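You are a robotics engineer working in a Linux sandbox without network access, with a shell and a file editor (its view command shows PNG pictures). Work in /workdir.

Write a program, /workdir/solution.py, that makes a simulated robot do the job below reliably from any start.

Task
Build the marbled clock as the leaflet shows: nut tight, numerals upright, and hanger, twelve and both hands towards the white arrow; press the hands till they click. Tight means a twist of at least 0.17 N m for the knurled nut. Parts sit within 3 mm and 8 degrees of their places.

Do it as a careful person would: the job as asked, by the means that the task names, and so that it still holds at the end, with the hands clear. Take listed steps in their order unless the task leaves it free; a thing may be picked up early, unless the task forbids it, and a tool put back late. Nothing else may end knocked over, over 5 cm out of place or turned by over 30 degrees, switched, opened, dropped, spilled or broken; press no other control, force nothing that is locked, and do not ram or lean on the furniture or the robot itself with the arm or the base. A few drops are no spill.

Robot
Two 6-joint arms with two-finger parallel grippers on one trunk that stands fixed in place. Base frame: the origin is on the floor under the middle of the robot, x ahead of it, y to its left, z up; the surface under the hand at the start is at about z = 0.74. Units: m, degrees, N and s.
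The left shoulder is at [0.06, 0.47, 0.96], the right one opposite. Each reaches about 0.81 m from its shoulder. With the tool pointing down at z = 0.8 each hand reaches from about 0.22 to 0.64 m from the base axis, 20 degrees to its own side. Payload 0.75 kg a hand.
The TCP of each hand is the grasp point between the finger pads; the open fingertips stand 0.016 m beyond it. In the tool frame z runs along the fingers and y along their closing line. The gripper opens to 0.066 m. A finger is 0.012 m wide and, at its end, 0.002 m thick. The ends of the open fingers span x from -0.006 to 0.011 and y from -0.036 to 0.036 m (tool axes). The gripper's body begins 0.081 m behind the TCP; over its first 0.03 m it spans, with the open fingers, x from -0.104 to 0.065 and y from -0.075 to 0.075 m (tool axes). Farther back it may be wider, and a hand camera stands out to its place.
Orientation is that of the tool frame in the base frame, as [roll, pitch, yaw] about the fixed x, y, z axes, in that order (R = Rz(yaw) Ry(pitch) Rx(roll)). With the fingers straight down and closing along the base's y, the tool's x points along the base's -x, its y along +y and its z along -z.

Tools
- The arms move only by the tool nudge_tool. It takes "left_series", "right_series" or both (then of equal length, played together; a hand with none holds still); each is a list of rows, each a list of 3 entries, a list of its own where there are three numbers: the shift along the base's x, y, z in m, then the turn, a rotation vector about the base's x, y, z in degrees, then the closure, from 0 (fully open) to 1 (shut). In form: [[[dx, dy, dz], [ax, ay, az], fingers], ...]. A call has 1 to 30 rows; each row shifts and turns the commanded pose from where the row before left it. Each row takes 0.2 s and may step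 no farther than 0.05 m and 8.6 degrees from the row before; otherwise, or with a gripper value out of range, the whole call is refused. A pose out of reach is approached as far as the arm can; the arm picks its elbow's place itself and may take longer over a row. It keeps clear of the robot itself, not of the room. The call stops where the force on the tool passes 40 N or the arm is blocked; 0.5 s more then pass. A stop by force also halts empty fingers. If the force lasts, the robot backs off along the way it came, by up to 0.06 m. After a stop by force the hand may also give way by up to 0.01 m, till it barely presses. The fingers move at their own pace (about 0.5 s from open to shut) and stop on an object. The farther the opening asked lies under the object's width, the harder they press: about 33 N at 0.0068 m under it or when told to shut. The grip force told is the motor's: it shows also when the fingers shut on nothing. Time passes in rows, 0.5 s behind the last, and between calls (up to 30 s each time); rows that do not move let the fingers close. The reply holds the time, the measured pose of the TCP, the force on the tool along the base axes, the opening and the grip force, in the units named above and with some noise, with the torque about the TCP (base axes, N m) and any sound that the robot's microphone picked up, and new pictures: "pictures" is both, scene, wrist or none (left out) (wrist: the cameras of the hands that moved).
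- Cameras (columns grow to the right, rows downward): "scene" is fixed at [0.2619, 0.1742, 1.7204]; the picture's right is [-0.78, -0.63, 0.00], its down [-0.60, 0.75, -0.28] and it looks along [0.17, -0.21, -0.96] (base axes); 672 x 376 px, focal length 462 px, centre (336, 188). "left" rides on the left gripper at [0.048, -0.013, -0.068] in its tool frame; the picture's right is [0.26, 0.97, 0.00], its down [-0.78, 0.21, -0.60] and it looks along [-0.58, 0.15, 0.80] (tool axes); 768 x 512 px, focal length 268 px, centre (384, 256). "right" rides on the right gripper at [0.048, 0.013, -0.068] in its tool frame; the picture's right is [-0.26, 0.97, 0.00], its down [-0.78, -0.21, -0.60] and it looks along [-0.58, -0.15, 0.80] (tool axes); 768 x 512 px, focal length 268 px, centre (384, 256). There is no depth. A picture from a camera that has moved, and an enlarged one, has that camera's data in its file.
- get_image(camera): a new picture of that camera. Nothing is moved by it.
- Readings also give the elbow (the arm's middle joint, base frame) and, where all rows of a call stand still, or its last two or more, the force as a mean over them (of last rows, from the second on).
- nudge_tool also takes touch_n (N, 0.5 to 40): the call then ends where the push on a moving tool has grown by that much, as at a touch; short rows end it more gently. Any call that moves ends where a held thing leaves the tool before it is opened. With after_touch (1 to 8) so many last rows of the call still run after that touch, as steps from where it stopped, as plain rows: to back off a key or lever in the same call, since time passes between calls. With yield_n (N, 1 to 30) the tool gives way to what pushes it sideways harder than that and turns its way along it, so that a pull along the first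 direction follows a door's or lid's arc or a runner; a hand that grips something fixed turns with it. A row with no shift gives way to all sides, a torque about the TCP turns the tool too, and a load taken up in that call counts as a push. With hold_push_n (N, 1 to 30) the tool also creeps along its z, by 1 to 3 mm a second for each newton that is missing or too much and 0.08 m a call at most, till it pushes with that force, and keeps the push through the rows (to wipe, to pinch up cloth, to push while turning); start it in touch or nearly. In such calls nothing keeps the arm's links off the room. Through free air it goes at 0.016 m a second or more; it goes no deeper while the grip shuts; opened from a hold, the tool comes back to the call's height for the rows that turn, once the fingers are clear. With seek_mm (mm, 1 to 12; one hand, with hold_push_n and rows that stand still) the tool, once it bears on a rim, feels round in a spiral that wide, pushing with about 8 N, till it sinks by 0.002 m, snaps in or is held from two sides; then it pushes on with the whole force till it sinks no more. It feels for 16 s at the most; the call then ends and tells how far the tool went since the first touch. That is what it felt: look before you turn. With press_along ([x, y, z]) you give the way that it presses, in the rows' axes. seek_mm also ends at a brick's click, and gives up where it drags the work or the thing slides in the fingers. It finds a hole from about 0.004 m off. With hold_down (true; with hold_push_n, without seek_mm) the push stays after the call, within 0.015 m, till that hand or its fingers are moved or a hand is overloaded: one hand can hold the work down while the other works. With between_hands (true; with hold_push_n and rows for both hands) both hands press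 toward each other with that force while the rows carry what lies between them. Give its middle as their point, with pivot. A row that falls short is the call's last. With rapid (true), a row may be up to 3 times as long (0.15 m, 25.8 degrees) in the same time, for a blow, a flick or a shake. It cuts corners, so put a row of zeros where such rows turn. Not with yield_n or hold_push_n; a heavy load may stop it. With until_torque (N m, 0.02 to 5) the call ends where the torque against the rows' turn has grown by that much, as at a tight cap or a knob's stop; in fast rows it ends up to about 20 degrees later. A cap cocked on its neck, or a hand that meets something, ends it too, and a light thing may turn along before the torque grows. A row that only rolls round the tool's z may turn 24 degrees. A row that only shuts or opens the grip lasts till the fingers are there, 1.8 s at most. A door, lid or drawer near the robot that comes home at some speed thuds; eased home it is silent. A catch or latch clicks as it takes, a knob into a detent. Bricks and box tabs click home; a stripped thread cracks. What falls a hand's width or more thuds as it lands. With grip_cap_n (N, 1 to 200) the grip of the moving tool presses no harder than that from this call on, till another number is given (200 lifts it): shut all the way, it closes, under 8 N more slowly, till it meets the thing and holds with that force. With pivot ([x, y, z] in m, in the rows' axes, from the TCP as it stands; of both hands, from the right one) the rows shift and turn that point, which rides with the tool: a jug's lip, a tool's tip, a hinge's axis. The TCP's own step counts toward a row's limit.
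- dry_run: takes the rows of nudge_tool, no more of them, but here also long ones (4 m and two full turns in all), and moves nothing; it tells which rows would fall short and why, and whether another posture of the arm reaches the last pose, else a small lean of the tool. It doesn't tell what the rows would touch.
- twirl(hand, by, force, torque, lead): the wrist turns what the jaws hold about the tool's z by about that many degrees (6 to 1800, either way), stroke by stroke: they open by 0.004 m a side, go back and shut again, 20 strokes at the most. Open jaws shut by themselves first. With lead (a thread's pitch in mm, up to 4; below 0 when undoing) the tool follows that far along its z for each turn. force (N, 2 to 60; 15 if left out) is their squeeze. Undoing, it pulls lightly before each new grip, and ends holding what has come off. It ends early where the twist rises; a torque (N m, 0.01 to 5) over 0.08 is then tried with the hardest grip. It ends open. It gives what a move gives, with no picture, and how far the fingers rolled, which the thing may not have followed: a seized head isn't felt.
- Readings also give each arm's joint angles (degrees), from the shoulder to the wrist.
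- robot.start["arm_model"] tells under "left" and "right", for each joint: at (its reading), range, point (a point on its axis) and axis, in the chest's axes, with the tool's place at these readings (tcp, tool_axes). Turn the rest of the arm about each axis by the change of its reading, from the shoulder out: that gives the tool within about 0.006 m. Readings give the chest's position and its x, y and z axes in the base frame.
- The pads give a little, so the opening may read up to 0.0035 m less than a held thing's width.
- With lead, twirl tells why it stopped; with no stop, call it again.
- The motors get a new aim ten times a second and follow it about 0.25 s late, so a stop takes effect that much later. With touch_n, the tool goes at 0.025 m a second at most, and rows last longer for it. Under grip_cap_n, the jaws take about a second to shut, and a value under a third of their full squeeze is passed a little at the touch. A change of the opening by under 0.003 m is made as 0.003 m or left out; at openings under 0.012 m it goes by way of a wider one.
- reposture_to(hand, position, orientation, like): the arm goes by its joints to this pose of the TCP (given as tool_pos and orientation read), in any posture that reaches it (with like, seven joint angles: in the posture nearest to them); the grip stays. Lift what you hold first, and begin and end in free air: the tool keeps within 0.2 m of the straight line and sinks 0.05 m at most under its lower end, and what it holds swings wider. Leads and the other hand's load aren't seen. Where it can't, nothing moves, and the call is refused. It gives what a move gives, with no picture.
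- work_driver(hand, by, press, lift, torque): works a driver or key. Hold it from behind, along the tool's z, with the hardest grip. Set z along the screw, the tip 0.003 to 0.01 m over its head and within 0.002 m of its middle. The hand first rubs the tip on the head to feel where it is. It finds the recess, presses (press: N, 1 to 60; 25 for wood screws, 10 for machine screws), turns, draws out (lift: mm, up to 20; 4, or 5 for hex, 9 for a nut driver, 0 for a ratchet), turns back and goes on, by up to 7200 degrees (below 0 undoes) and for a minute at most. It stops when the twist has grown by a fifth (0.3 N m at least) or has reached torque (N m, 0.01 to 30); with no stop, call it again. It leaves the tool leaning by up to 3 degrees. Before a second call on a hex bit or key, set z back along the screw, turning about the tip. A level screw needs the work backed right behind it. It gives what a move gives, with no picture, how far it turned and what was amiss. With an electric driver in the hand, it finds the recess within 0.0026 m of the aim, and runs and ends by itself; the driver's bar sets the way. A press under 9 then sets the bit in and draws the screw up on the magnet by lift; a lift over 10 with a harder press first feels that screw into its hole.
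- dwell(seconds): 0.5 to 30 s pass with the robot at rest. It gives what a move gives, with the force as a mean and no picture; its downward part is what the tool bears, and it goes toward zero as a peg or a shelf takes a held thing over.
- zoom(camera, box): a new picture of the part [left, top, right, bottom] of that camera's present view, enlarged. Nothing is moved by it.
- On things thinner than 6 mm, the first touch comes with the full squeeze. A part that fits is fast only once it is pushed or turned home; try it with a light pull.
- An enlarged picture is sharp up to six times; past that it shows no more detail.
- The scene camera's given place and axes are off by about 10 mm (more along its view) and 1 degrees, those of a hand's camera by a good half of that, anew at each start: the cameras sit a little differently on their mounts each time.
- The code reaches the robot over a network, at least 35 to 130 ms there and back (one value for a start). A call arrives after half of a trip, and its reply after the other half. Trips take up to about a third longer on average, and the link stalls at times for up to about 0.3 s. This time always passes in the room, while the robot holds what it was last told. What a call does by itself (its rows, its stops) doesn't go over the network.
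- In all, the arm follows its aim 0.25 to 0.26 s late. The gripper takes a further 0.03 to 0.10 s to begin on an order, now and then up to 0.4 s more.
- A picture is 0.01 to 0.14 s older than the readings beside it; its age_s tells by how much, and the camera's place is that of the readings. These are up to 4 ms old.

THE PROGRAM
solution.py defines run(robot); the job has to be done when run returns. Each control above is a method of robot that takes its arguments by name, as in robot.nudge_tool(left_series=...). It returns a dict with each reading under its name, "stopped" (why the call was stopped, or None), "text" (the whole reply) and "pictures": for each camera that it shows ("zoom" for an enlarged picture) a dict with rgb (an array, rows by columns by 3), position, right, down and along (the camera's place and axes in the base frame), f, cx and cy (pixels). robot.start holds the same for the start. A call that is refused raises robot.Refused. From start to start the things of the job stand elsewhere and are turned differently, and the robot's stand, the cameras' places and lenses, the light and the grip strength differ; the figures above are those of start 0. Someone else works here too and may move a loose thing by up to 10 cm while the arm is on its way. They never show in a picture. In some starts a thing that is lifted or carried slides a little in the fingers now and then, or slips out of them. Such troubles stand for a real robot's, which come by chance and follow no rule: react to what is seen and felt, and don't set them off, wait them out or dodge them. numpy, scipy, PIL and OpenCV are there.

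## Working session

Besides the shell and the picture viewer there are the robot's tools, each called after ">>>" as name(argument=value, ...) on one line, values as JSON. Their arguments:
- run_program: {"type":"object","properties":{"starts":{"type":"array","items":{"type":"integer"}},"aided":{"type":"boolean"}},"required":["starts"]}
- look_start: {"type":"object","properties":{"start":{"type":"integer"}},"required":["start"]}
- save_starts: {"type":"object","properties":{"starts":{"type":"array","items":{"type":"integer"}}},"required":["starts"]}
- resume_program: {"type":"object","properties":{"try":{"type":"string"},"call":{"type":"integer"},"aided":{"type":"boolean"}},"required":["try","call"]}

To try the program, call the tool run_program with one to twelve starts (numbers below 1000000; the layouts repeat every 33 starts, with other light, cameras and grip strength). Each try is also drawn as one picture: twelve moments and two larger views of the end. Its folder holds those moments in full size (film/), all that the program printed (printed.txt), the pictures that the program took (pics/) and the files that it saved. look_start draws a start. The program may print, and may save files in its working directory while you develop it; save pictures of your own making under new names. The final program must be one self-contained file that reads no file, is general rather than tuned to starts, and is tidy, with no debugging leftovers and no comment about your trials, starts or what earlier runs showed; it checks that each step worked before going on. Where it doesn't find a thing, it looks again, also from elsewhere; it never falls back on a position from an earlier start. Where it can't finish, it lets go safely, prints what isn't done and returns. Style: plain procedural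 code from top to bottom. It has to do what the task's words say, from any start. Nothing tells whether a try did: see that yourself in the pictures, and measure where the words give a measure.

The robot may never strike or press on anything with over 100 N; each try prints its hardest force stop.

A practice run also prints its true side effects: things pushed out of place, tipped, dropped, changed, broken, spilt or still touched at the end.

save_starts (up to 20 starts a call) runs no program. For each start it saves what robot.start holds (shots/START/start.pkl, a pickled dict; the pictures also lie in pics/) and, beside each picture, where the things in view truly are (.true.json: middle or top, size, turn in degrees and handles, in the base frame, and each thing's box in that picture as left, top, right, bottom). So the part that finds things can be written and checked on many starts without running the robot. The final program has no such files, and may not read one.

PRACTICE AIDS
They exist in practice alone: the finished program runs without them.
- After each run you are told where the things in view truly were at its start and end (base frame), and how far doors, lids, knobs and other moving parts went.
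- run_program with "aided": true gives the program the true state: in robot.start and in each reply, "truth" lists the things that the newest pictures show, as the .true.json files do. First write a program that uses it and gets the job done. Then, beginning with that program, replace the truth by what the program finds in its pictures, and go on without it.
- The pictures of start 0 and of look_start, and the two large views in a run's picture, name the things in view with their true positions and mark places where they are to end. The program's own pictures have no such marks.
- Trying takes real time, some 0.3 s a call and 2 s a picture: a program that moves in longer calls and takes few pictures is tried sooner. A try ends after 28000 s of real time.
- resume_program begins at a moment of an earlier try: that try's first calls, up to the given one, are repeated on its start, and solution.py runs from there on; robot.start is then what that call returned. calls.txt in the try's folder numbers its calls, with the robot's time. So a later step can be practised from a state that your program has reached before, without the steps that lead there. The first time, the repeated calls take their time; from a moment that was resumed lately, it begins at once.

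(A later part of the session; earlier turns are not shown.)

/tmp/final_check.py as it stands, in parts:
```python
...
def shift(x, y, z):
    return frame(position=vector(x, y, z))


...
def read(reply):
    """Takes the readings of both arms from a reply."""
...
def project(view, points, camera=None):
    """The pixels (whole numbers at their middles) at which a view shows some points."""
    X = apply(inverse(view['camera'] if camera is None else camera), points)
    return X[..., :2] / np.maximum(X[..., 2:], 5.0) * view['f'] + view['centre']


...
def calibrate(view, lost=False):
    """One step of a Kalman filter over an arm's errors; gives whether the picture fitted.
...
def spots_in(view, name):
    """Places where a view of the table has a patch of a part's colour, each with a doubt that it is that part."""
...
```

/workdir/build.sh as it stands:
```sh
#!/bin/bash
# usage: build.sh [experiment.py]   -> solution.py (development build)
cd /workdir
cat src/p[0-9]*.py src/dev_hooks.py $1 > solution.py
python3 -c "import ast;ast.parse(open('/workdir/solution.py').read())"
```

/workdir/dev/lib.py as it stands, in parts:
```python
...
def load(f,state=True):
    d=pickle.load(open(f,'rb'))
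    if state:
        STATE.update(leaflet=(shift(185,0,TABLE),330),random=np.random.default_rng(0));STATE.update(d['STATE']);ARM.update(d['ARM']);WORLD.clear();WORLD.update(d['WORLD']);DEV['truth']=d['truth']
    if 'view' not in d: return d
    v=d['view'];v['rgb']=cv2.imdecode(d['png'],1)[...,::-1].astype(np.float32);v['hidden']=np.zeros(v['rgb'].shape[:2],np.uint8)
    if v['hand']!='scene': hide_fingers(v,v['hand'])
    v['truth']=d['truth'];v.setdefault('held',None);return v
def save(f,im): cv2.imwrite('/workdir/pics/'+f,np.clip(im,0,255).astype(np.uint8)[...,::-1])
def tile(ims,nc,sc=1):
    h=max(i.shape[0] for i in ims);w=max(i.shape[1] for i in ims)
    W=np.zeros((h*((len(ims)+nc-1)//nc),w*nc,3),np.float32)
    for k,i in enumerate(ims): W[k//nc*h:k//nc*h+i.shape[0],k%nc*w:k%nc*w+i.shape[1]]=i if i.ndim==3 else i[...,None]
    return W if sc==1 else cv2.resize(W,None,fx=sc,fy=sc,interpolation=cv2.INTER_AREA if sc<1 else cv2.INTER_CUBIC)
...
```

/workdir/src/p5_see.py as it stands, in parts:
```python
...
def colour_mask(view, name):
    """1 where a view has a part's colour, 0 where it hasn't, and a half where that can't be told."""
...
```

```bash
cd /workdir && cat > /tmp/t3.py <<'EOF'
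exec(open('/workdir/dev/lib.py').read())
ims=[]
for run,p in (('043_start0',(93,5)),('046_start107',(160,-130)),('051_start338',(160,-130)),('051_start404',(160,-130))):
    L=open('/workdir/runs/%s/notes.txt'%run).read().split('CHECKPOINT found')[0].split('\n')
    print(run);print('\n'.join(l[:150] for l in L if 'minute' in l and ' pic ' not in l))
    ids=[int(l.split()[2]) for l in L if ' pic ' in l and l.endswith('survey')][:4]
    for i in ids:
        v=load('/workdir/runs/%s/v%03d.pkl'%(run,i));calibrate(v)
        sp=sorted(spots_in(v,'minute'),key=lambda s:s[0])
        print(i,[(round(d,1),m[:2].round().tolist()) for d,m in sp if d<5])
        T=shift(*p,757);m=colour_mask(v,'minute');c=project(v,T[:3,3])
        M=np.array([[1.5,0,85-1.5*c[0]],[0,1.5,85-1.5*c[1]]])
        ims+=[cv2.warpAffine(v['rgb'],M,(170,170)),cv2.warpAffine(m*255,M,(170,170))]
save('a.png',tile(ims,8))
EOF
python3 /tmp/t3.py
```

```text
043_start0
 175.4 try minute [  2.49 141.2  757.  ] 1.19
 180.9 search minute [  4.9  138.94 795.75] tilt 0.0 outline 0.17 share 0.2 gap -3.14 0.17 0.25
 180.9 try minute [-178.11  -63.03  747.  ] 1.78
 187.7 search minute [-186.79  -89.92  804.01] tilt 136.37 outline 0.17 share 0.02 gap 54.17 0.04 -1.45
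 187.7 try minute [-153.12 -153.07  757.  ] 1.82
 193.4 search minute [-154.41 -149.14  760.5 ] tilt 90.0 outline 0.12 share 0.12 gap 5.15 0.11 0.1
 193.4 try minute [ -9.5  263.08 757.  ] 2.11
 206.8 search minute [-34.08 257.35 774.09] tilt 0.01 outline 0.14 share 0.19 gap -21.66 0.24 -0.32
 290.1 try minute [-182.96   -5.07  747.  ] 0.71
 296.3 search minute [-210.62   25.    789.76] tilt 135.43 outline 0.02 share 0.05 gap 39.88 0.07 -1.07
 296.3 try minute [ 98.35 -25.25 757.  ] 1.0
 308.4 search minute [ 97.19 -16.58 757.49] tilt 0.02 outline 0.98 share 0.62 gap 0.28 0.74 1.17
11 [(np.float64(2.0), [-153.0, -150.0]), (np.float64(2.8), [31.0, 181.0]), (np.float64(3.1), [-12.0, 17.0]), (np.float64(3.4), [87.0, 20.0]), (np.float64(3.6), [-19.0, 277.0]), (np.float64(4.6), [76.0, 206.0])]
12 [(np.float64(1.5), [116.0, -135.0]), (np.float64(2.4), [2.0, 185.0]), (np.float64(3.2), [97.0, -21.0]), (np.float64(3.3), [90.0, 20.0]), (np.float64(3.3), [107.0, -201.0]), (np.float64(3.4), [82.0, -77.0]), (np.float64(3.6), [3.0, -98.0]), (np.float64(3.9), [-48.0, 279.0])]
13 [(np.float64(1.2), [2.0, 142.0]), (np.float64(1.6), [99.0, -140.0]), (np.float64(3.4), [89.0, 25.0]), (np.float64(3.5), [88.0, -318.0]), (np.float64(3.5), [99.0, -19.0]), (np.float64(4.0), [40.0, 216.0]), (np.float64(4.2), [227.0, 155.0]), (np.float64(4.7), [133.0, -321.0])]
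14 [(np.float64(1.6), [-178.0, -63.0]), (np.float64(1.7), [95.0, -140.0]), (np.float64(1.8), [-153.0, -153.0]), (np.float64(2.1), [-10.0, 263.0]), (np.float64(2.3), [-21.0, 243.0]), (np.float64(3.3), [-12.0, 9.0]), (np.float64(3.5), [-194.0, -207.0]), (np.float64(3.7), [31.0, 137.0]), (np.float64(4.3), [10.0, -300.0]), (np.float64(4.3), [-133.0, -322.0])]
046_start107
 161.1 try minute [ 163.68 -135.81  757.  ] 0.19
 166.8 search minute [ 192.42 -116.17  797.83] tilt 43.43 outline 0.15 share 0.06 gap 36.47 0.07 -0.9
 166.8 try minute [208.44  -7.57 747.  ] 1.46
 171.6 search minute [232.91  -8.07 807.  ] tilt 180.0 outline 0.16 share 0.07 gap -73.49 0.07 -1.99
 171.6 try minute [ 216.87 -134.27  747.  ] 1.62
 176.9 search minute [ 205.33 -108.15  795.18] tilt 178.61 outline 0.09 share 0.04 gap -66.32 0.05 -1.87
 176.9 try minute [-60.43 247.76 757.  ] 1.68
 186.2 search minute [-36.7  227.09 788.77] tilt 135.51 outline 0.16 share 0.25 gap 0.0 0.23 0.33
 282.4 try minute [ 161.42 -124.18  757.  ] 0.1
 289.7 search minute [ 159.98 -129.78  757.5 ] tilt 0.03 outline 0.95 share 0.59 gap -0.33 0.68 1.11
11 [(np.float64(2.6), [34.0, 184.0]), (np.float64(3.2), [-11.0, -1.0]), (np.float64(3.6), [-17.0, 284.0]), (np.float64(4.6), [79.0, 209.0]), (np.float64(4.8), [-182.0, -64.0])]
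12 [(np.float64(0.3), [163.0, -128.0]), (np.float64(1.5), [209.0, -8.0]), (np.float64(1.5), [110.0, -134.0]), (np.float64(1.6), [217.0, -134.0]), (np.float64(2.4), [1.0, 190.0]), (np.float64(3.2), [108.0, -200.0]), (np.float64(3.3), [202.0, 225.0])]
13 [(np.float64(0.2), [164.0, -136.0]), (np.float64(1.6), [110.0, -140.0]), (np.float64(2.5), [3.0, 140.0]), (np.float64(2.8), [-41.0, 155.0]), (np.float64(2.9), [-21.0, 6.0]), (np.float64(3.0), [48.0, 164.0]), (np.float64(4.0), [20.0, -300.0])]
14 [(np.float64(0.8), [168.0, -134.0]), (np.float64(1.5), [118.0, -139.0]), (np.float64(1.7), [-60.0, 248.0]), (np.float64(2.2), [-10.0, 160.0]), (np.float64(2.4), [30.0, 149.0]), (np.float64(3.0), [-11.0, 12.0]), (np.float64(3.3), [-131.0, -9.0]), (np.float64(3.5), [-114.0, 135.0])]
051_start338
 163.3 try minute [ 163.78 -135.13  757.  ] 0.35
 169.3 search minute [ 192.19 -118.56  796.73] tilt 44.1 outline 0.18 share 0.09 gap 46.2 0.0 -1.15
 169.3 try minute [ 203.06 -147.53  747.  ] 1.17
 175.1 search minute [ 219.12 -137.25  751.25] tilt 90.0 outline 0.17 share 0.07 gap -0.0 0.0 0.18
 175.1 try minute [  1.86 142.13 757.  ] 1.19
 181.4 search minute [  4.43 142.5  795.54] tilt 0.0 outline 0.13 share 0.27 gap 0.0 0.0 0.34
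 181.4 try minute [207.56  -7.84 747.  ] 1.58
 188.7 search minute [238.98 -12.93 799.04] tilt 43.6 outline 0.17 share 0.11 gap 49.2 0.0 -1.21
 287.6 try minute [ 160.99 -124.44  757.  ] 0.17
 295.0 search minute [ 160.16 -129.79  757.49] tilt 0.03 outline 0.96 share 0.61 gap -0.01 0.0 1.15
11 [(np.float64(2.6), [32.0, 183.0]), (np.float64(3.2), [-12.0, -6.0]), (np.float64(3.7), [-17.0, 277.0]), (np.float64(4.7), [-76.0, -20.0])]
12 [(np.float64(0.4), [160.0, -130.0]), (np.float64(1.2), [203.0, -148.0]), (np.float64(1.5), [117.0, -134.0]), (np.float64(1.6), [208.0, -8.0]), (np.float64(2.2), [1.0, 188.0])]
13 [(np.float64(0.3), [164.0, -135.0]), (np.float64(1.2), [2.0, 142.0]), (np.float64(1.6), [111.0, -140.0]), (np.float64(2.3), [-32.0, 173.0]), (np.float64(4.0), [138.0, -316.0]), (np.float64(4.4), [-17.0, -301.0]), (np.float64(4.8), [36.0, 208.0])]
14 [(np.float64(0.9), [167.0, -134.0]), (np.float64(1.5), [121.0, -140.0]), (np.float64(1.9), [-114.0, 136.0]), (np.float64(2.5), [33.0, 149.0]), (np.float64(3.1), [-11.0, 14.0])]
051_start404
 166.7 try minute [ 164.41 -135.18  757.  ] 0.29
 172.9 search minute [ 162.12 -130.56  754.95] tilt 132.02 outline 0.8 share 0.38 gap -7.02 0.0 0.77
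 172.9 try minute [ 181.35 -142.11  747.  ] 0.72
 178.7 search minute [ 212.18 -134.8   764.84] tilt 38.26 outline 0.39 share 0.06 gap 15.27 0.0 -0.14
 178.7 try minute [208.55 -60.37 747.  ] 1.32
 184.3 search minute [208.43 -85.86 772.82] tilt 47.41 outline 0.26 share 0.13 gap 19.86 0.0 -0.28
 184.3 try minute [ 37.48 182.58 757.  ] 2.2
 191.1 search minute [ 38.83 193.83 791.64] tilt 48.53 outline 0.22 share 0.25 gap 0.0 0.0 0.36
 290.9 try minute [ 161.92 -124.57  757.  ] 0.13
 298.7 search minute [ 160.12 -129.54  757.49] tilt 0.02 outline 0.95 share 0.58 gap -0.01 0.0 1.09
11 [(np.float64(2.2), [33.0, 183.0]), (np.float64(3.2), [-11.0, -7.0]), (np.float64(4.7), [-181.0, -62.0])]
12 [(np.float64(0.4), [163.0, -129.0]), (np.float64(1.3), [209.0, -60.0]), (np.float64(1.5), [118.0, -134.0]), (np.float64(2.6), [245.0, -143.0])]
13 [(np.float64(0.3), [164.0, -135.0]), (np.float64(1.6), [115.0, -141.0]), (np.float64(2.4), [2.0, 141.0]), (np.float64(2.9), [20.0, -299.0]), (np.float64(3.4), [48.0, 164.0]), (np.float64(4.2), [-21.0, 5.0]), (np.float64(5.0), [136.0, -319.0])]
14 [(np.float64(0.8), [168.0, -134.0]), (np.float64(1.5), [120.0, -139.0]), (np.float64(2.6), [30.0, 150.0]), (np.float64(3.1), [-114.0, 135.0]), (np.float64(3.1), [-12.0, 14.0]), (np.float64(3.3), [-131.0, -8.0])]
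```

View /workdir/pics/a.png

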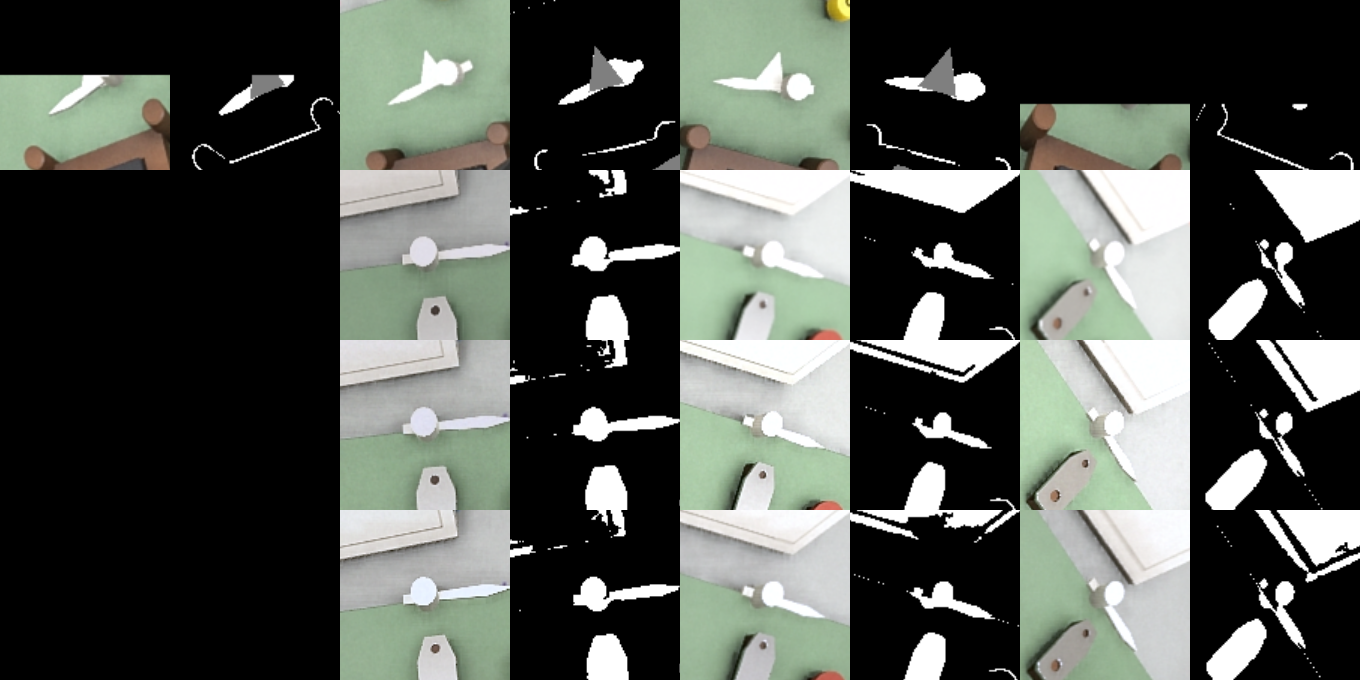

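```bash
cd /workdir; md5sum solution.py final_v1.txt; wc -l solution.py src/*.py; ls; cat final.sh dev.sh
```

```text
e400fac0fe4b7872bfb355fa4a6a37ea  solution.py
e400fac0fe4b7872bfb355fa4a6a37ea  final_v1.txt
  2278 solution.py
    67 src/dev_hooks.py
   180 src/p1_geom.py
   225 src/p2_move.py
   437 src/p3_calib.py
   165 src/p4_models.py
   261 src/p5_see.py
    59 src/p6_face.py
   151 src/p7_find.py
   230 src/p8_plan.py
   354 src/p9a_handle.py
   262 src/p9b_job.py
  4669 total
build.sh
dev
dev.sh
exp
final.sh
final_v1.txt
go.sh
pics
runs
shots
solution.py
src
src_ctx10
src_ctx11
src_ctx3
src_ctx5
src_ctx6
src_ctx7
src_ctx8
src_ctx9
start0
tab.py
tab2.py
#!/bin/bash
# builds the final program; usage: final.sh [target]
cd /workdir
cat src/p[0-9]*.py | grep -v '#DEV' > ${1:-solution.py}
python3 dev/lint.py ${1:-solution.py}
#!/bin/bash
cd /workdir; ./build.sh "exp/common.py $1"
```

```bash
cd /workdir; cat src/p7_find.py
```

```text
# ---------------------------------------------------------------- finding the parts on the table

TINTS = {'yellow': -88, 'orange': -73, 'brass': -84}
TWINS = {'three': 'nine', 'nine': 'three'}
SURVEYS = (([(x, y) for y in (-160, 130) for x in (-110, 110)[::1 if y < 0 else -1]], 940, 0),
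           ([(x, y) for x in (-130, 20, 170) for y in (-250, -90, 70, 230)], 880, 60),
           ([(x, y) for x in (150, 0, -150) for y in (200, 0, -200)], 900, -70))


def tint_doubt(name, colours):
    """How far the hue of some pixels is from that of a part which has others of like colour."""
    if PARTS[name]['colour'] not in TINTS:
        return 0.0
    return abs(bearing(np.median(vector(*chroma(colours)), axis=0)) - TINTS[PARTS[name]['colour']]) / 15


def spots_in(view, name):
    """Places where a view of the table has a patch of a part's colour, each with a doubt that it is that part."""
    part = PARTS[name]
    if name == 'face':
        mask = marbled(view)
    else:
        mask = (colour_mask(view, name) > 0.7) & ~covered(view)
    depth = cv2.distanceTransform(mask.astype(np.uint8), cv2.DIST_L2, 3)
    labels, _ = ndimage.label(~grown(~grown(mask, 2), 2) if part['kind'] == 'pointer' else depth > 1.2)
    spots = []
    for k, box in enumerate(ndimage.find_objects(labels)):
        rows, columns = np.nonzero(labels[box] == k + 1)
        rows, columns = rows + box[0].start, columns + box[1].start
        if depth[rows, columns].max() < 3:
            continue
        x, y, _ = on_level(view, [columns.mean(), rows.mean()], BOARD)
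        on_face = STATE['face_on'] and np.hypot(x, y) < FACE_RADIUS + 10
        level = 786 if name == 'face' or on_face else 757 if abs(x) < 165 and abs(y) < 305 else 747
        points = on_level(view, np.c_[columns, rows], level)
        middle = points[depth[rows, columns].argmax()] if part['kind'] == 'pointer' else points.mean(0)
        size = sorted(cv2.minAreaRect(np.float32(points[:, :2]))[1], reverse=True)
        doubt = abs(np.log((np.array(size) + 1) / (np.ptp(np.vstack(part['bodies']), axis=0)[:2] + 1))) @ [3, 1.5]
        doubt += tint_doubt(name, view['rgb'][rows, columns]) + (abs(middle[:2]).max() < 45 or on_face)
        doubt += max(-185 - middle[0], middle[0] - 235, abs(middle[1]) - 305, 0) / 10
        spots.append((doubt, middle))
    return spots


def place_leaflet(views):
    """Finds the line on which the leaflet's slanting front stands, and where along it the leaflet is."""
    edges = [np.minimum(norm(vector(*np.gradient(blur(view['rgb'].mean(-1), 1)))), 5) - 2.5 for view in views]

    def evidence(feet, ys):
        pixels = [project(view, apply(feet, vector(0, ys, 0))) for view in views]
        seen = [sample(view['hidden'], p, 1) == 0 for view, p in zip(views, pixels)]
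        return sum(sample(np.float32(image), p) * s for image, p, s in zip(edges, pixels, seen)) / (sum(seen) + 0.1)

    feet = (shift(np.arange(175, 250, 1.0), 0, TABLE)[:, None] @ turn(2, np.arange(-10, 10.1, 0.5))).reshape(-1, 4, 4)
    scores = evidence(feet, np.arange(-110, 111, 3)).mean(1)
    foot = feet[scores.argmax()]
    along = evidence(foot @ shift(np.arange(-5, 4), 0, 0), np.arange(-370, 371)).max(0)
    middle = np.convolve(along, np.ones(421), 'valid').argmax() - 160
    note('leaflet', untwist(foot @ shift(-3, middle, 0)), scores.max(), 0)  #DEV
    if scores.max() > 1.2:
        STATE['leaflet'] = foot @ shift(-3, middle, 0), 222


def views_of(point, height, sideways=(0,), heading=None, radius=None):
    """Goes and looks at a point of the table; with a radius, the views are enlarged to so much about it."""
    hand, poses = viewpoints(point, height, sideways, heading=heading)
    views = []
    for T in poses:
        use(hand)
        ARM[hand]['asked'] = WIDEST
        travel(hand, T)
        view = look(hand)
        views.append(view if radius is None else zoom_on(hand, point + ring(radius, 0)))
    return views


def inspect_face(around):
    """Looks at the face from near by and enters its pose."""
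    for heading in (None, 90, -90):
        for view in views_of(around, 900, heading=heading):
            spots = [middle for doubt, middle in spots_in(view, 'face') if doubt < 2 and norm(middle - around) < 70]
            guess = shift(*(spots[0] if spots else around))
            for spread in ([15, 15, 15, 8, 8, 3], [3, 3, 3, 3, 3, 2]):
                guess = None if guess is None else fit_face(view, guess, spread, any_turn=True)
            if guess is not None:
                WORLD['face'] = guess @ turn(2, -90 * round(bearing(guess[:3, 0]) / 90))
                return


def inspect(name, around):
    """Looks closely at a place from two sides and enters the part there, or a missing one of like colour."""
    WORLD.pop(name, None)
    if name == 'face':
        return inspect_face(around)
    DEV['tag'] = 'inspect_' + name  #DEV
    views = views_of(around, 850, (-50, 50), radius={'plate': 45, 'pointer': 55}.get(PARTS[name]['kind'], 28))
    if len(views) < 2:
        return
    alike = [other for other in PARTS if PARTS[other]['colour'] in TINTS and other not in WORLD]
    fits = []
    for other in alike if name in alike else [name]:
        T, score = search_part(other, views, around)
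        colours = sample(views[0]['rgb'], project(views[0], apply(T, PARTS[other]['skin']))[None])[0]
        fits.append((score > 0, score - 0.1 * tint_doubt(other, colours), other, T))
    there, score, name, T = max(fits, key=lambda fit: fit[:2])
    if not there or any(norm(T[:3, 3] - known[:3, 3]) < 4 for other, known in WORLD.items() if other != 'face'):
        return
    if name in PEGS:
        T, match = read_numeral(name, views, T)
        if name in TWINS and read_numeral(TWINS[name], views, T)[1] > max(match + 0.1, 0.8):
            if TWINS[name] in WORLD:
                WORLD[name] = WORLD[TWINS[name]]
            name, T = TWINS[name], read_numeral(TWINS[name], views, T)[0]
    WORLD[name] = T


def find(names, near=None):
    """Looks for parts about a place, then all over the table, then again from other sides."""
    for places, height, heading in (() if near is None else (([near], 920, None),)) + SURVEYS:
        DEV['tag'] = 'survey'  #DEV
        views = [view for place in places
                 for view in views_of(place, height, (0,) if len(places) > 1 else (-45, 45), heading)]
        if not WORLD:
            place_leaflet(views)
        for name in names:
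            tried = []
            while name not in WORLD and len(tried) < 4:
                spots = [spot for view in views for spot in spots_in(view, name)
                         if spot[0] < (2.5 if len(places) == 1 else 4) and all(norm(spot[1] - p) > 20 for p in tried)]
                if not spots:
                    break
                tried.append(min(spots, key=lambda spot: spot[0])[1])
                note('try', name, tried[-1], min(spot[0] for spot in spots))  #DEV
                inspect(name, tried[-1])
        if all(name in WORLD for name in names):
            return True
    return False


def forget_moved(names):
    """Looks over the table and forgets those parts whose colour no longer shows where they were."""
    DEV['tag'] = 'moved'  #DEV
    views = [view for place in SURVEYS[0][0] for view in views_of(place, SURVEYS[0][1], heading=0)]
    for name in set(names) & set(WORLD):
        skin = apply(WORLD[name], PARTS[name]['skin'])
        cover = [sample(np.float32(colour_mask(view, name) > 0.7), project(view, skin)[None]).mean() for view in views]
        note('cover', name, np.array(cover))  #DEV
        if max(cover) < 0.5:
            del WORLD[name]
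```

```bash
cd /workdir; cat src/p5_see.py
```

```text
# ---------------------------------------------------------------- seeing the small parts

# Per colour: the range of its hue (the bearing of its chroma) and its least strength.
HUES = {'red': (-25, 15, 0.5), 'green': (-135, -108, 0.4), 'yellow': (-102, -62, 0.36), 'orange': (-98, -58, 0.3),
        'brass': (-112, -62, 0.36), 'wood': (-62, -42, 0.33)}
ARROW = np.array([[91, -14, BOARD], [91, 14, BOARD], [121, 0, BOARD]])


def hue_mask(rgb, colour):
    tint = vector(*chroma(rgb))
    low, high, least = HUES[colour]
    mask = (bearing(tint) > low) & (bearing(tint) < high) & (norm(tint) > least)
    return mask | (rgb[..., :2].min(-1) > 250) if colour == 'brass' else mask


def grey_mask(view, rgb, colour):
    """Where a view is grey, and lighter or darker than the board or the table about it."""
    red, blue = chroma(rgb)
    grey = (red > -0.085) & (red < 0.09) & (blue > -0.2) & (blue < 0.16) & (view['hidden'] == 0)
    x, y, _ = np.moveaxis(on_level(view, vector(*np.indices(grey.shape)[::-1]), BOARD), -1, 0)
    on_board = (abs(x) < 159.5) & (abs(y) < 299.5)
    table = ~on_board & grey & (x > -195) & (x < 230) & (abs(y) < 330)
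    light, green = rgb[..., 1], on_board & (greenness(rgb) > 0.5)
    board_light = np.percentile(light[green], 70) if green.sum() > 500 else 150
    sigma = 20 * view['f'] / (view['camera'][2, 3] - BOARD) / 8
    around = [cv2.resize(blur(np.float32(a[::8, ::8]), sigma), grey.shape[::-1]) for a in (light * table, table)]
    table_light = (around[0] + 0.01 * board_light) / (around[1] + 0.008)
    if colour == 'black':
        dark = (rgb.max(-1) < 0.33 * board_light) & (red < 0.15)
        return dark | grey & np.where(on_board, light < board_light, light < 0.6 * table_light)
    least = 0.55 * board_light
    return grey & np.where(on_board, light > least, light > np.minimum(1.1 * table_light, 250))


def colour_mask(view, name):
    """1 where a view has a part's colour, 0 where it hasn't, and a half where that can't be told."""
    rgb, colour = blur(view['rgb'], 0.8), PARTS[name]['colour']
    mask = hue_mask(rgb, colour) if colour in HUES else grey_mask(view, rgb, colour)
    unknown = view['hidden'].copy()
    if colour in ('white', 'steel', 'brass') and not view['held']:
        paint(unknown, project(view, ARROW))
    mask = ndimage.binary_fill_holes(mask & (unknown == 0))
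    return np.where(unknown > 0, 0.5, mask).astype(np.float32)


def pixels_per_mm(view, point):
    return view['f'] / apply(inverse(view['camera']), point)[2]


def face_rims(name, eye):
    """The edges of the flat side that a part turns to an eye, which is given in the part's frame."""
    part = PARTS[name]
    z = np.sign(eye[2]) * part['half']
    rims = [round_rim(radius, z, 16, x, hole=True) for x, radius in part['holes']]
    if part['kind'] != 'plate':
        rims.append(round_rim(part['radius'] - (0.8 if part['kind'] == 'peg' and z > 0 else 0), z, 48))
    return np.vstack(rims) if abs(eye[2]) > 0.3 * norm(eye) else np.zeros((0, 6))


def from_face(points):
    """How far some points are from the face's axis."""
    return norm((points - WORLD['face'][:3, 3])[..., :2])


def part_edges(view, name, T, reach, mask=None):
    """Finds a part's edges within so many mm of a pose: by its outline in a mask, or else all of them by contrast.

    Gives the points in the part's frame, the edges' pixels, their normals and which were found.
    """
    camera, bodies = inverse(T) @ view['camera'], PARTS[name]['bodies']
    scale = pixels_per_mm(view, T[:3, 3])
    points, normals = outline(view, bodies, camera, scale)
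    if PARTS[name]['kind'] == 'peg':
        points, normals = points[points[:, 2] > -4.51], normals[points[:, 2] > -4.51]
    rims = face_rims(name, camera[:3, 3])
    if mask is None and len(rims):
        points, normals = np.vstack([points, rims[:, :3]]), np.vstack([normals, rim_normals(view, rims, camera)])
    pixels = project(view, points, camera)
    seen = sample(view['hidden'] if mask is None else np.uint8(mask == 0.5), pixels[None], 1)[0] == 0
    if 'face' in WORLD and T[2, 3] < WORLD['face'][2, 3] - 14:
        seen &= from_face(on_level(view, pixels, WORLD['face'][2, 3] - 4)) > FACE_RADIUS + 3
    if seen.sum() < 8:
        return points[:0], pixels[:0], normals[:0], seen[:0]
    edges, found = search_edges(view, pixels[seen], normals[seen], max(reach * scale, 1.5), mask)
    return points[seen], edges, normals[seen], found


def fit_part(name, views, guess, spread, reaches, masks=None, axes=np.eye(4), start=None):
    """Lays a part's edges over those in some views. Gives its pose and the share of edges that agree.

    The spread tells how far the guess may be off along and about the axes.
    """
    prior = np.diag(1 / np.asarray(spread, float) ** 2)
    about = frame(axes[:3, :3], guess[:3, 3])
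    rest = inverse(about) @ guess
    v = np.zeros(6) if start is None else untwist(inverse(about) @ start @ inverse(rest))
    scales = [pixels_per_mm(view, guess[:3, 3]) for view in views]
    if min(scales) < 0:
        return guess, 0.0
    for reach in reaches:
        matches = [part_edges(view, name, about @ twist(v) @ rest, reach, mask)
                   for view, mask in zip(views, masks or [None] * len(views))]

        def misfit(v):
            T = about @ twist(v) @ rest
            return np.concatenate([((project(view, apply(T, points)) - edges) * normals).sum(1)[found] / scale
                                   for view, scale, (points, edges, normals, found) in zip(views, scales, matches)])

        v, _ = solve_pose(misfit, v, prior, reach / 3, 2)
    count = sum(len(match[0]) for match in matches)
    return about @ twist(v) @ rest, (abs(misfit(v)) < reaches[-1] / 2).sum() / max(count, 30 * len(views))


def under_face(points):
    """Whether any of some points lie under the face, or nearly so."""
    if 'face' not in WORLD:
        return False
    return from_face(points).min() < FACE_RADIUS + 4 and points[..., 2].min() < WORLD['face'][2, 3] - 14


def gap_under(name, T, heights):
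    """How far a part is from resting on what is under it; on the clock and on the face that can't be told."""
    points = np.vstack(bodies_at(name, T) + [T[:3, 3] - [0, 0, PARTS[name]['half']]])
    if norm(T[:2, 3]) < 30 or 'face' in WORLD and from_face(T[:3, 3]) < FACE_RADIUS and not under_face(points):
        return 0.0
    return (points[:, 2] - height_under(heights, points)).min()


def attitudes(name):
    """Ways in which a part might lie, each with all its turns about the vertical that must be told apart."""
    kind, yaws = PARTS[name]['kind'], turn(2, np.arange(0, 360, 4.0))
    if kind == 'plate':
        return [yaws]
    if kind == 'pointer':
        return [yaws @ turn(1, 8 * abs(np.sin(np.radians(roll)))) @ turn(0, roll) for roll in range(0, 360, 45)]
    return [turn(2, [yaw]) @ turn(1, tilt) for tilt, step in ((0, 360), (22, 60), (43, 30), (66, 30), (88, 24))
            for yaw in range(0, 360, step)]


def stem_evidence(views, T):
    """From -1 to 1: whether a peg's stem shows where this pose puts it in sight."""
    votes = []
    for view in views:
        eye = apply(inverse(T), view['camera'][:3, 3])
        colours = sample(view['rgb'], project(view, apply(T, rectangle(-2, 2, -2, 2, -10)))[None])
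        votes.append((2 * hue_mask(colours, 'wood').mean() - 1) * (eye[2] < 0.3 * norm(eye)))
    return np.mean(votes)


def squared(T):
    """The pose made level or upright, where it is nearly so."""
    axis = np.cross(T[:3, 2], [0, 0, 1]) + 1e-9
    excess = (slope(T[:3, 2]) + 45) % 90 - 45
    return frame((twist(np.r_[0, 0, 0, axis / norm(axis) * excess * (abs(excess) < 13)]) @ T)[:3, :3], T[:3, 3])


def at_rest(name, views, heights, T, share):
    """Refits a part as lying square on what is under it, view by view. Gives its pose and the gain in its share."""
    gap = gap_under(name, squared(T), heights)
    resting = raised(squared(T), -gap * (abs(gap) < 9))
    poses, shares = zip(*(fit_part(name, [view], resting, [3, 3, 0.1, 0.1, 0.1, 4], (4, 2.5) + FINE) for view in views))
    if np.mean(shares) > share - 0.1 and norm(poses[0][:3, 3] - poses[1][:3, 3]) < 4:
        return poses[0] @ twist(untwist(inverse(poses[0]) @ poses[1]) / 2), max(0, np.mean(shares) - share)
    return T, 0.0


def search_part(name, views, around):
    """Finds how a part lies near a place, in views from two sides. Gives its pose and a score, 0 if it isn't there."""
    part, heights = PARTS[name], height_map([*WORLD, 'leaflet'])
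    masks = [colour_mask(view, name) for view in views]
    coarse, fine = ([blur(mask, sigma * pixels_per_mm(view, around)) for view, mask in zip(views, masks)]
                    for sigma in (0.5 * part['radius'], 1.0))

    def cover(images, points):
        return sum(sample(image, project(view, points)) for view, image in zip(views, images))

    steps = np.arange(-26, 27, 1.0)
    grid = around * [1, 1, 0] + vector(steps[:, None, None], steps[:, None], np.arange(742, 805, 1.0))
    core = grid.reshape(-1, 3)[cover(coarse, grid).argmax()]
    places = shift(*(core + 3 * np.array(list(itertools.product((0, -1, 1), repeat=3)))).T)
    skin = part['skin']
    rough = []
    for turns in attitudes(name):
        guesses = (places[:, None] @ turns @ shift(*-part['core'])).reshape(-1, 4, 4)
        guess = guesses[cover(fine, apply(guesses, skin)).mean(-1).argmax()]
        rough.append(fit_part(name, views, guess, [6, 6, 6, 2, 2, 4], (4, 2.5, 1.5), masks))
    tries = []
    for T, outline_share in rough[:1] + sorted(rough[1:], key=lambda fit: -fit[1])[:7]:
        for T in [T, T @ turn(0, 180)] if part['kind'] == 'peg' else [T]:
            T, share = fit_part(name, views, T, [2, 2, 2, 6, 6, 6], FINE)
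            stem = stem_evidence(views, T) if part['kind'] == 'peg' else 0
            afloat = max(abs(gap_under(name, T, heights)) - 2, 0)
            tries.append((share + 0.5 * outline_share + 0.2 * stem - 0.03 * afloat, share, outline_share, T))
    tries.sort(key=lambda entry: -entry[0])
    finals = []
    for score, share, outline_share, T in tries[:3 if part['kind'] == 'pointer' else 1]:
        T, gain = at_rest(name, views, heights, T, share)
        finals.append((score + gain / 2, share, outline_share, T))
    score, share, outline_share, T = max(finals, key=lambda entry: entry[0])
    note('search', name, T[:3, 3], 'tilt', slope(T[:3, 2]), 'outline', outline_share, 'share', share, 'gap', gap_under(name, T, heights), 0.0, score)  #DEV
    return T, score * (score > 0.75 and share > 0.4 and outline_share > 0.5)


# The pegs' numerals in cells of 0.5 mm; the middle of the head lies under the ninth row.
NUMERALS = dict(zip(PEGS, zip(*(row.split() for row in """
......++.........+++++.... .....++++..... .....++++..... .....+++......
....####+.......#######+.. ...########... ....######+... ...+######+...
..+######......#########+. ..##########.. ...########+.. ..#########...
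.+#######.....####+.+####. .+###...+###.. ..####..+###.. ..###+..####..
.###+####.....###+...+###. .+##+....###+. ..###....++... .+###....###..
.++..####.....+++....+###. .........###.. .+##+......... .###+....###+.
.....####............####. ........+###.. .###+..++..... .###+....+###.
.....####...........+###+. .....++####... .###+#####+... .####....####.
.....####..........+####.. .....####+.... .##########+.. .+###+..+####.
.....####.........+####... .....######... .####+..+###.. ..###########.
.....####........+####.... ........+###.. .###+....###+. ...######+###.
.....####.......#####..... .........+##+. .###+....+##+. ....++++.+##+.
.....####......+###+...... ..++.....+###. .+##+....+##+. .........###+.
.....####.....+###+....... .###+....####. .+###....###+. ..+++....###..
.....####.....####+++++++. .+###+..+###+. ..###+..+###.. ..###+..###+..
.###########+.###########+ ..##########.. ..+########+.. ..#########...
.###########+.###########+ ...+#######... ...+######+... ...#######....
.+++++++++++..+++++++++++. .....++++..... ......+++..... .....+++......
.......................... .............. .............. ..............
.......................... .............. .............. ..............
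.......................... .............. +++++++++++++. +++++++++++++.
.......................... .............. ############## ##############
.......................... .............. ############## ##############
""".strip().splitlines()))))


def read_numeral(name, views, T):
    """Turns a peg's pose about its axis until its x points up the numeral. Gives that and how well it matches."""
    views = [view for view in views if slope(apply(inverse(T), view['camera'][:3, 3]) - [0, 0, 4.5]) < 68]
    if not views:
        return T, 0.0
    images = [np.log(blur(view['rgb'][..., 1], 0.3 * pixels_per_mm(view, T[:3, 3])) + 10) for view in views]
    steps = 8.75 - 0.5 * np.arange(36)
    grid = vector(steps[:, None], steps, 4.5)
    inside = norm(grid[..., :2]) < 8.8
    x, y, _ = grid[inside].T
    shades = np.linalg.qr(np.array([x ** i * y ** j for i in range(4) for j in range(4 - i)]).T)[0]

    def detail(values):
        values = values - values @ shades @ shades.T
        return values / (norm(values)[..., None] + 1e-6)

    cells = np.array([['.+#'.index(c) for c in row.center(36, '.')] for row in NUMERALS[name]], np.float32)
    ink = detail(blur(np.pad(cells, ((9, 4), (0, 0))), 0.7)[inside])

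    def match(turns):
        points = apply(T @ shift(*np.indices((5, 5)).reshape(2, -1, 1) * 0.4 - 0.8, 0) @ turn(2, turns), grid[inside])
        return np.mean([abs(detail(sample(image, project(view, points))) @ ink).max(0)
                        for view, image in zip(views, images)], 0)

    turns = np.arange(0, 360, 6.0)
    turns = turns[match(turns).argmax()] + np.arange(-5, 5.1, 0.5)
    scores = match(turns)
    return T @ turn(2, turns[scores.argmax()]), scores.max()
```

```bash
cd /workdir; cat /tmp/t3.py; echo -----; cat dev/t_ptr.py; echo -----; cat dev/t_ptr_list.py; echo ----; cat src/dev_hooks.py; cat build.sh; cat dev/lib.py; cat go.sh; ls dev exp
```

```text
exec(open('/workdir/dev/lib.py').read())
ims=[]
for run,p in (('043_start0',(93,5)),('046_start107',(160,-130)),('051_start338',(160,-130)),('051_start404',(160,-130))):
    L=open('/workdir/runs/%s/notes.txt'%run).read().split('CHECKPOINT found')[0].split('\n')
    print(run);print('\n'.join(l[:150] for l in L if 'minute' in l and ' pic ' not in l))
    ids=[int(l.split()[2]) for l in L if ' pic ' in l and l.endswith('survey')][:4]
    for i in ids:
        v=load('/workdir/runs/%s/v%03d.pkl'%(run,i));calibrate(v)
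        sp=sorted(spots_in(v,'minute'),key=lambda s:s[0])
        print(i,[(round(d,1),m[:2].round().tolist()) for d,m in sp if d<5])
        T=shift(*p,757);m=colour_mask(v,'minute');c=project(v,T[:3,3])
        M=np.array([[1.5,0,85-1.5*c[0]],[0,1.5,85-1.5*c[1]]])
        ims+=[cv2.warpAffine(v['rgb'],M,(170,170)),cv2.warpAffine(m*255,M,(170,170))]
save('a.png',tile(ims,8))
-----
exec(open('/workdir/dev/lib.py').read())
from multiprocessing import Pool
L=pickle.load(open('/tmp/ptr.pkl','rb'))
rng=np.random.default_rng(0)
L=[o for o in L if int(o[0].split('/')[-1][:3])>=38 and (o[5]>10 or o[6]<1.05 or rng.random()<.15)]
R=[]
def note(*a): R.append(a)
def one(o):
    d,name,a,b,p,tilt,sc=o
    try:
        vs=[load('%s/v%03d.pkl'%(d,i)) for i in (a,b)]
    except Exception as e: return None
    WORLD.pop(name,None);t=time.process_time()
    tr=DEV['truth'].get(name+' hand')
    T,s=search_part(name,vs,np.array([p[0],p[1],750.]))
    return (d.split('/')[-1],name,a,b,np.round(p),tr and tr['tilt'],tilt,sc,round(slope(T[:3,2])),round(R[-1][-1],2),s>0,T,time.process_time()-t)
if __name__=='__main__':
    print(len(L))
    with Pool(2) as P: out=[o for o in P.map(one,L) if o]
    pickle.dump(out,open(sys.argv[1],'wb'))
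    print('time',np.mean([o[-1] for o in out]))
    for o in out:
        old=o[7]>.75 and o[5] is not None and abs(o[5]-o[6])>30; new=o[10] and o[5] is not None and abs(o[5]-o[8])>30
        if old or new or (o[7]>.75)!=o[10]: print(*o[:11],'OLDBAD'*old,'NEWBAD'*new)
-----
import glob,re,pickle,os
out=[]
for d in sorted(glob.glob('/workdir/runs/0[3-9]*_start*')):
    f=d+'/notes.txt'
    if not os.path.exists(f): continue
    pics=[]
    for l in open(f):
        m=re.match(r'\s*[\d.]+ pic (\d+) \w+ (\w*)',l)
        if m: pics.append((int(m[1]),m[2]))
        m=re.match(r'\s*[\d.]+ search (hour|minute) \[(.*?)\] tilt ([\d.]+) outline ([\d.]+) share ([\d.]+) gap ([-\d.]+) ([\d.]+) ([-\d.]+)',l)
        if m and len(pics)>3 and pics[-1][1].startswith('inspect') and os.path.exists(d+'/v%03d.pkl'%pics[-1][0]):
            out.append((d,m[1],pics[-3][0],pics[-1][0],[float(x) for x in m[2].split()],float(m[3]),float(m[8])))
pickle.dump(out,open('/tmp/ptr.pkl','wb'))
print(len(out))
import collections
print(collections.Counter((o[1],round(o[5]/45)*45,o[6]>.75) for o in out))
----


# ---- development hooks (not in the final program)
np.set_printoptions(precision=2, suppress=True, linewidth=200)
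DEV = {'n': 0, 'trace': [], 'tag': '', 'truth': {}, 'calls': 0}


def note(*a):
    with open('notes.txt', 'a') as f:
        print('%6.1f' % STATE.get('time', 0), *[round(float(x), 2) if isinstance(x, (float, np.floating)) else x for x in a], file=f)


def trace(kind, hand, reply, *more):
    arm = ARM[hand]
    DEV['trace'].append((kind, hand, reply['time'], arm['q'].copy(), arm['command'].copy(), arm['slack'].copy(), arm['force'], reply.get(hand + '_torque'), arm['opening'], more))
    extra = [l for l in reply['text'].split('\n') if not l.startswith(('time', 'left', 'right', 'chest', 'stops so far'))]
    if reply['stopped'] or extra:
        note('REPLY', hand, reply['stopped'], extra)


def snapshot():
    return {'STATE': {k: v for k, v in STATE.items() if k != 'robot'}, 'ARM': ARM, 'WORLD': WORLD, 'truth': DEV['truth']}


def keep(view, reply):
    DEV['n'] += 1
    view['n'], view['tag'] = DEV['n'], DEV['tag']
    for t in reply.get('truth') or []:
        DEV['truth'][t['name']] = t
    ok, jpg = cv2.imencode('.png', view['rgb'][..., ::-1].astype(np.uint8))
    d = {k: v for k, v in view.items() if k not in ('rgb', 'hidden')}
    pickle.dump({'view': d, 'png': jpg, **snapshot()}, open('v%03d.pkl' % DEV['n'], 'wb'))
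    note('pic', DEV['n'], view['hand'], DEV['tag'])


def finish():
    pickle.dump({'trace': DEV['trace'], **snapshot()}, open('end.pkl', 'wb'))


class Counted:
    def __init__(self, robot):
        self.robot, self.start, self.Refused = robot, robot.start, robot.Refused

    def __getattr__(self, name):
        def call(**k):
            DEV['calls'] += 1
            return getattr(self.robot, name)(**k)
        return call


def checkpoint(name):
    pickle.dump({'calls': DEV['calls'], 'n': DEV['n'], **snapshot()}, open('cp_%s.pkl' % name, 'wb'))
    note('CHECKPOINT', name, 'call', DEV['calls'])


def restore(robot, path):
    d = pickle.load(open(path, 'rb'))
    STATE.update(d['STATE'], robot=Counted(robot)); ARM.update(d['ARM']); WORLD.update(d['WORLD'])
    DEV.update(calls=d['calls'], truth=d['truth'])


def watch(phase):
    hand = [h for h in SIDE if not ARM[h]['parked']][0]
    reply = STATE['robot'].get_image(camera=hand)
    t = {t['name']: t for t in reply.get('truth') or []}
    DEV.setdefault('watched', []).append((phase, DEV.get('variant', 0), STATE['time'], t, tool(hand), ARM[hand]['opening']))
    pickle.dump(DEV['watched'], open('watched.pkl', 'wb'))
#!/bin/bash
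# usage: build.sh [experiment.py]   -> solution.py (development build)
cd /workdir
cat src/p[0-9]*.py src/dev_hooks.py $1 > solution.py
python3 -c "import ast;ast.parse(open('/workdir/solution.py').read())"
import glob, os, sys, json
exec(''.join(open(f).read() for f in sorted(glob.glob('/workdir/src/p[0-9]*.py'))+['/workdir/src/dev_hooks.py']))
VERB=[False]
def note(*a):
    if VERB[0]: print(*[round(float(x), 2) if isinstance(x, (float, np.floating)) else x for x in a])
def load(f,state=True):
    d=pickle.load(open(f,'rb'))
    if state:
        STATE.update(leaflet=(shift(185,0,TABLE),330),random=np.random.default_rng(0));STATE.update(d['STATE']);ARM.update(d['ARM']);WORLD.clear();WORLD.update(d['WORLD']);DEV['truth']=d['truth']
    if 'view' not in d: return d
    v=d['view'];v['rgb']=cv2.imdecode(d['png'],1)[...,::-1].astype(np.float32);v['hidden']=np.zeros(v['rgb'].shape[:2],np.uint8)
    if v['hand']!='scene': hide_fingers(v,v['hand'])
    v['truth']=d['truth'];v.setdefault('held',None);return v
def save(f,im): cv2.imwrite('/workdir/pics/'+f,np.clip(im,0,255).astype(np.uint8)[...,::-1])
def tile(ims,nc,sc=1):
    h=max(i.shape[0] for i in ims);w=max(i.shape[1] for i in ims)
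    W=np.zeros((h*((len(ims)+nc-1)//nc),w*nc,3),np.float32)
    for k,i in enumerate(ims): W[k//nc*h:k//nc*h+i.shape[0],k%nc*w:k%nc*w+i.shape[1]]=i if i.ndim==3 else i[...,None]
    return W if sc==1 else cv2.resize(W,None,fx=sc,fy=sc,interpolation=cv2.INTER_AREA if sc<1 else cv2.INTER_CUBIC)
def dots(im,uv,col=(255,0,255),r=1.0,k=1):
    for u,v in np.reshape(uv,(-1,2)):
        if abs(u)<3000 and abs(v)<3000: cv2.circle(im,(int(((u+.5)*k-.5)*16),int(((v+.5)*k-.5)*16)),int(r*16),col,-1,cv2.LINE_AA,4)
    return im
def label(im,t,col=(255,255,0)):
    im=np.ascontiguousarray(np.clip(im,0,255).astype(np.uint8));cv2.putText(im,str(t),(3,14),0,0.45,(0,0,0),3,cv2.LINE_AA);cv2.putText(im,str(t),(3,14),0,0.45,col,1,cv2.LINE_AA);return im
def flat(view,T,x0,x1,y0,y1,k=8,grid=5):
    """resample the plane z=0 of frame T; x to the right, y up"""
    xs=x0+(np.arange((x1-x0)*k)+.5)/k;ys=y1-(np.arange((y1-y0)*k)+.5)/k
    X=np.stack(np.broadcast_arrays(xs[None,:],ys[:,None],0.),-1)
    im=np.ascontiguousarray(np.clip(sample(view['rgb'],project(view,apply(T,X))),0,255).astype(np.uint8))
    if grid:
        o=im.copy()
        for x in range(int(np.ceil(x0/grid))*grid,x1,grid):
            cv2.line(o,(int((x-x0)*k),0),(int((x-x0)*k),9999),(0,255,255),1)
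            if x%(2*grid)==0: cv2.putText(im,str(x),(int((x-x0)*k)+1,10),0,.35,(255,255,0),1);cv2.putText(o,str(x),(int((x-x0)*k)+1,10),0,.35,(255,255,0),1)
        for y in range(int(np.ceil(y0/grid))*grid,y1,grid):
            cv2.line(o,(0,int((y1-y)*k)),(9999,int((y1-y)*k)),(0,255,255),1)
            if y%(2*grid)==0: cv2.putText(im,str(y),(0,int((y1-y)*k)-1),0,.35,(255,255,0),1);cv2.putText(o,str(y),(0,int((y1-y)*k)-1),0,.35,(255,255,0),1)
        im=cv2.addWeighted(im,.65,o,.35,0)
    return im

def draw(view,name,T,size=200,mm=None,mask=None):
    """crop about a part with its model's edges"""
    k=pixels_per_mm(view,T[:3,3]);mm=mm or (70 if PARTS[name]['kind'] in('plate','pointer') else 42)
    c=project(view,apply(T,np.vstack(PARTS[name]['bodies']).max(0)/2+np.vstack(PARTS[name]['bodies']).min(0)/2));z=size/(mm*k)
    M=np.array([[z,0,size/2-z*c[0]],[0,z,size/2-z*c[1]]])
    src=view['rgb'] if mask is None else view['rgb']*(.4+.6*mask[...,None])
    im=np.ascontiguousarray(cv2.warpAffine(blur(src,max(.01,.4/z)),M,(size,size)).astype(np.uint8))
    cam=inverse(T)@view['camera'];P=np.vstack([outline(view,PARTS[name]['bodies'],cam,1.5*k)[0],face_rims(name,cam[:3,3])[::2,:3]])
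    dots(im,project(view,P,cam)*z+M[:,2],(255,0,255),.7)
    dots(im,project(view,np.array([[6,0,PARTS[name]['half']]]),cam)*z+M[:,2],(0,0,255),2)
    return im
#!/bin/bash
# go.sh [resume checkpoint] [until] [watch]
cd /workdir; printf "\nRESUME, UNTIL, WATCH = '%s', '%s', %s\n" "$1" "$2" "${3:-False}" > /tmp/cfg.py
./build.sh "exp/common.py /tmp/cfg.py exp/full.py"
dev:
ba.py
ba2.py
ba3.py
base0.py
brief.py
data.py
drags.py
ed.py
fing.py
fits.pkl
kin.py
landings.py
last.sh
layouts.py
leaf.pkl
lib.py
lint.py
mont.py
moved.py
n.sh
near.py
numerals.pkl
off.py
ps.pkl
sheet.py
show.py
strokes.sh
t9.py
t_calib.py
t_dist.py
t_face.py
t_held.py
t_leaf.py
t_loops.py
t_neg.py
t_num.py
t_one.py
t_plan.py
t_ptr.py
t_ptr_list.py
t_search.py
t_survey.py
t_trace.py
t_why.py
w.sh
yaws.py

exp:
common.py
common_old.py
e1.py
e10.py
e11.py
e12.py
e13.py
e14.py
e15.py
e16.py
e17.py
e18.py
e19.py
e2.py
e20.py
e3.py
e4.py
e5.py
e6.py
e7.py
e8.py
e9.py
full.py
odd.py
under.py
```

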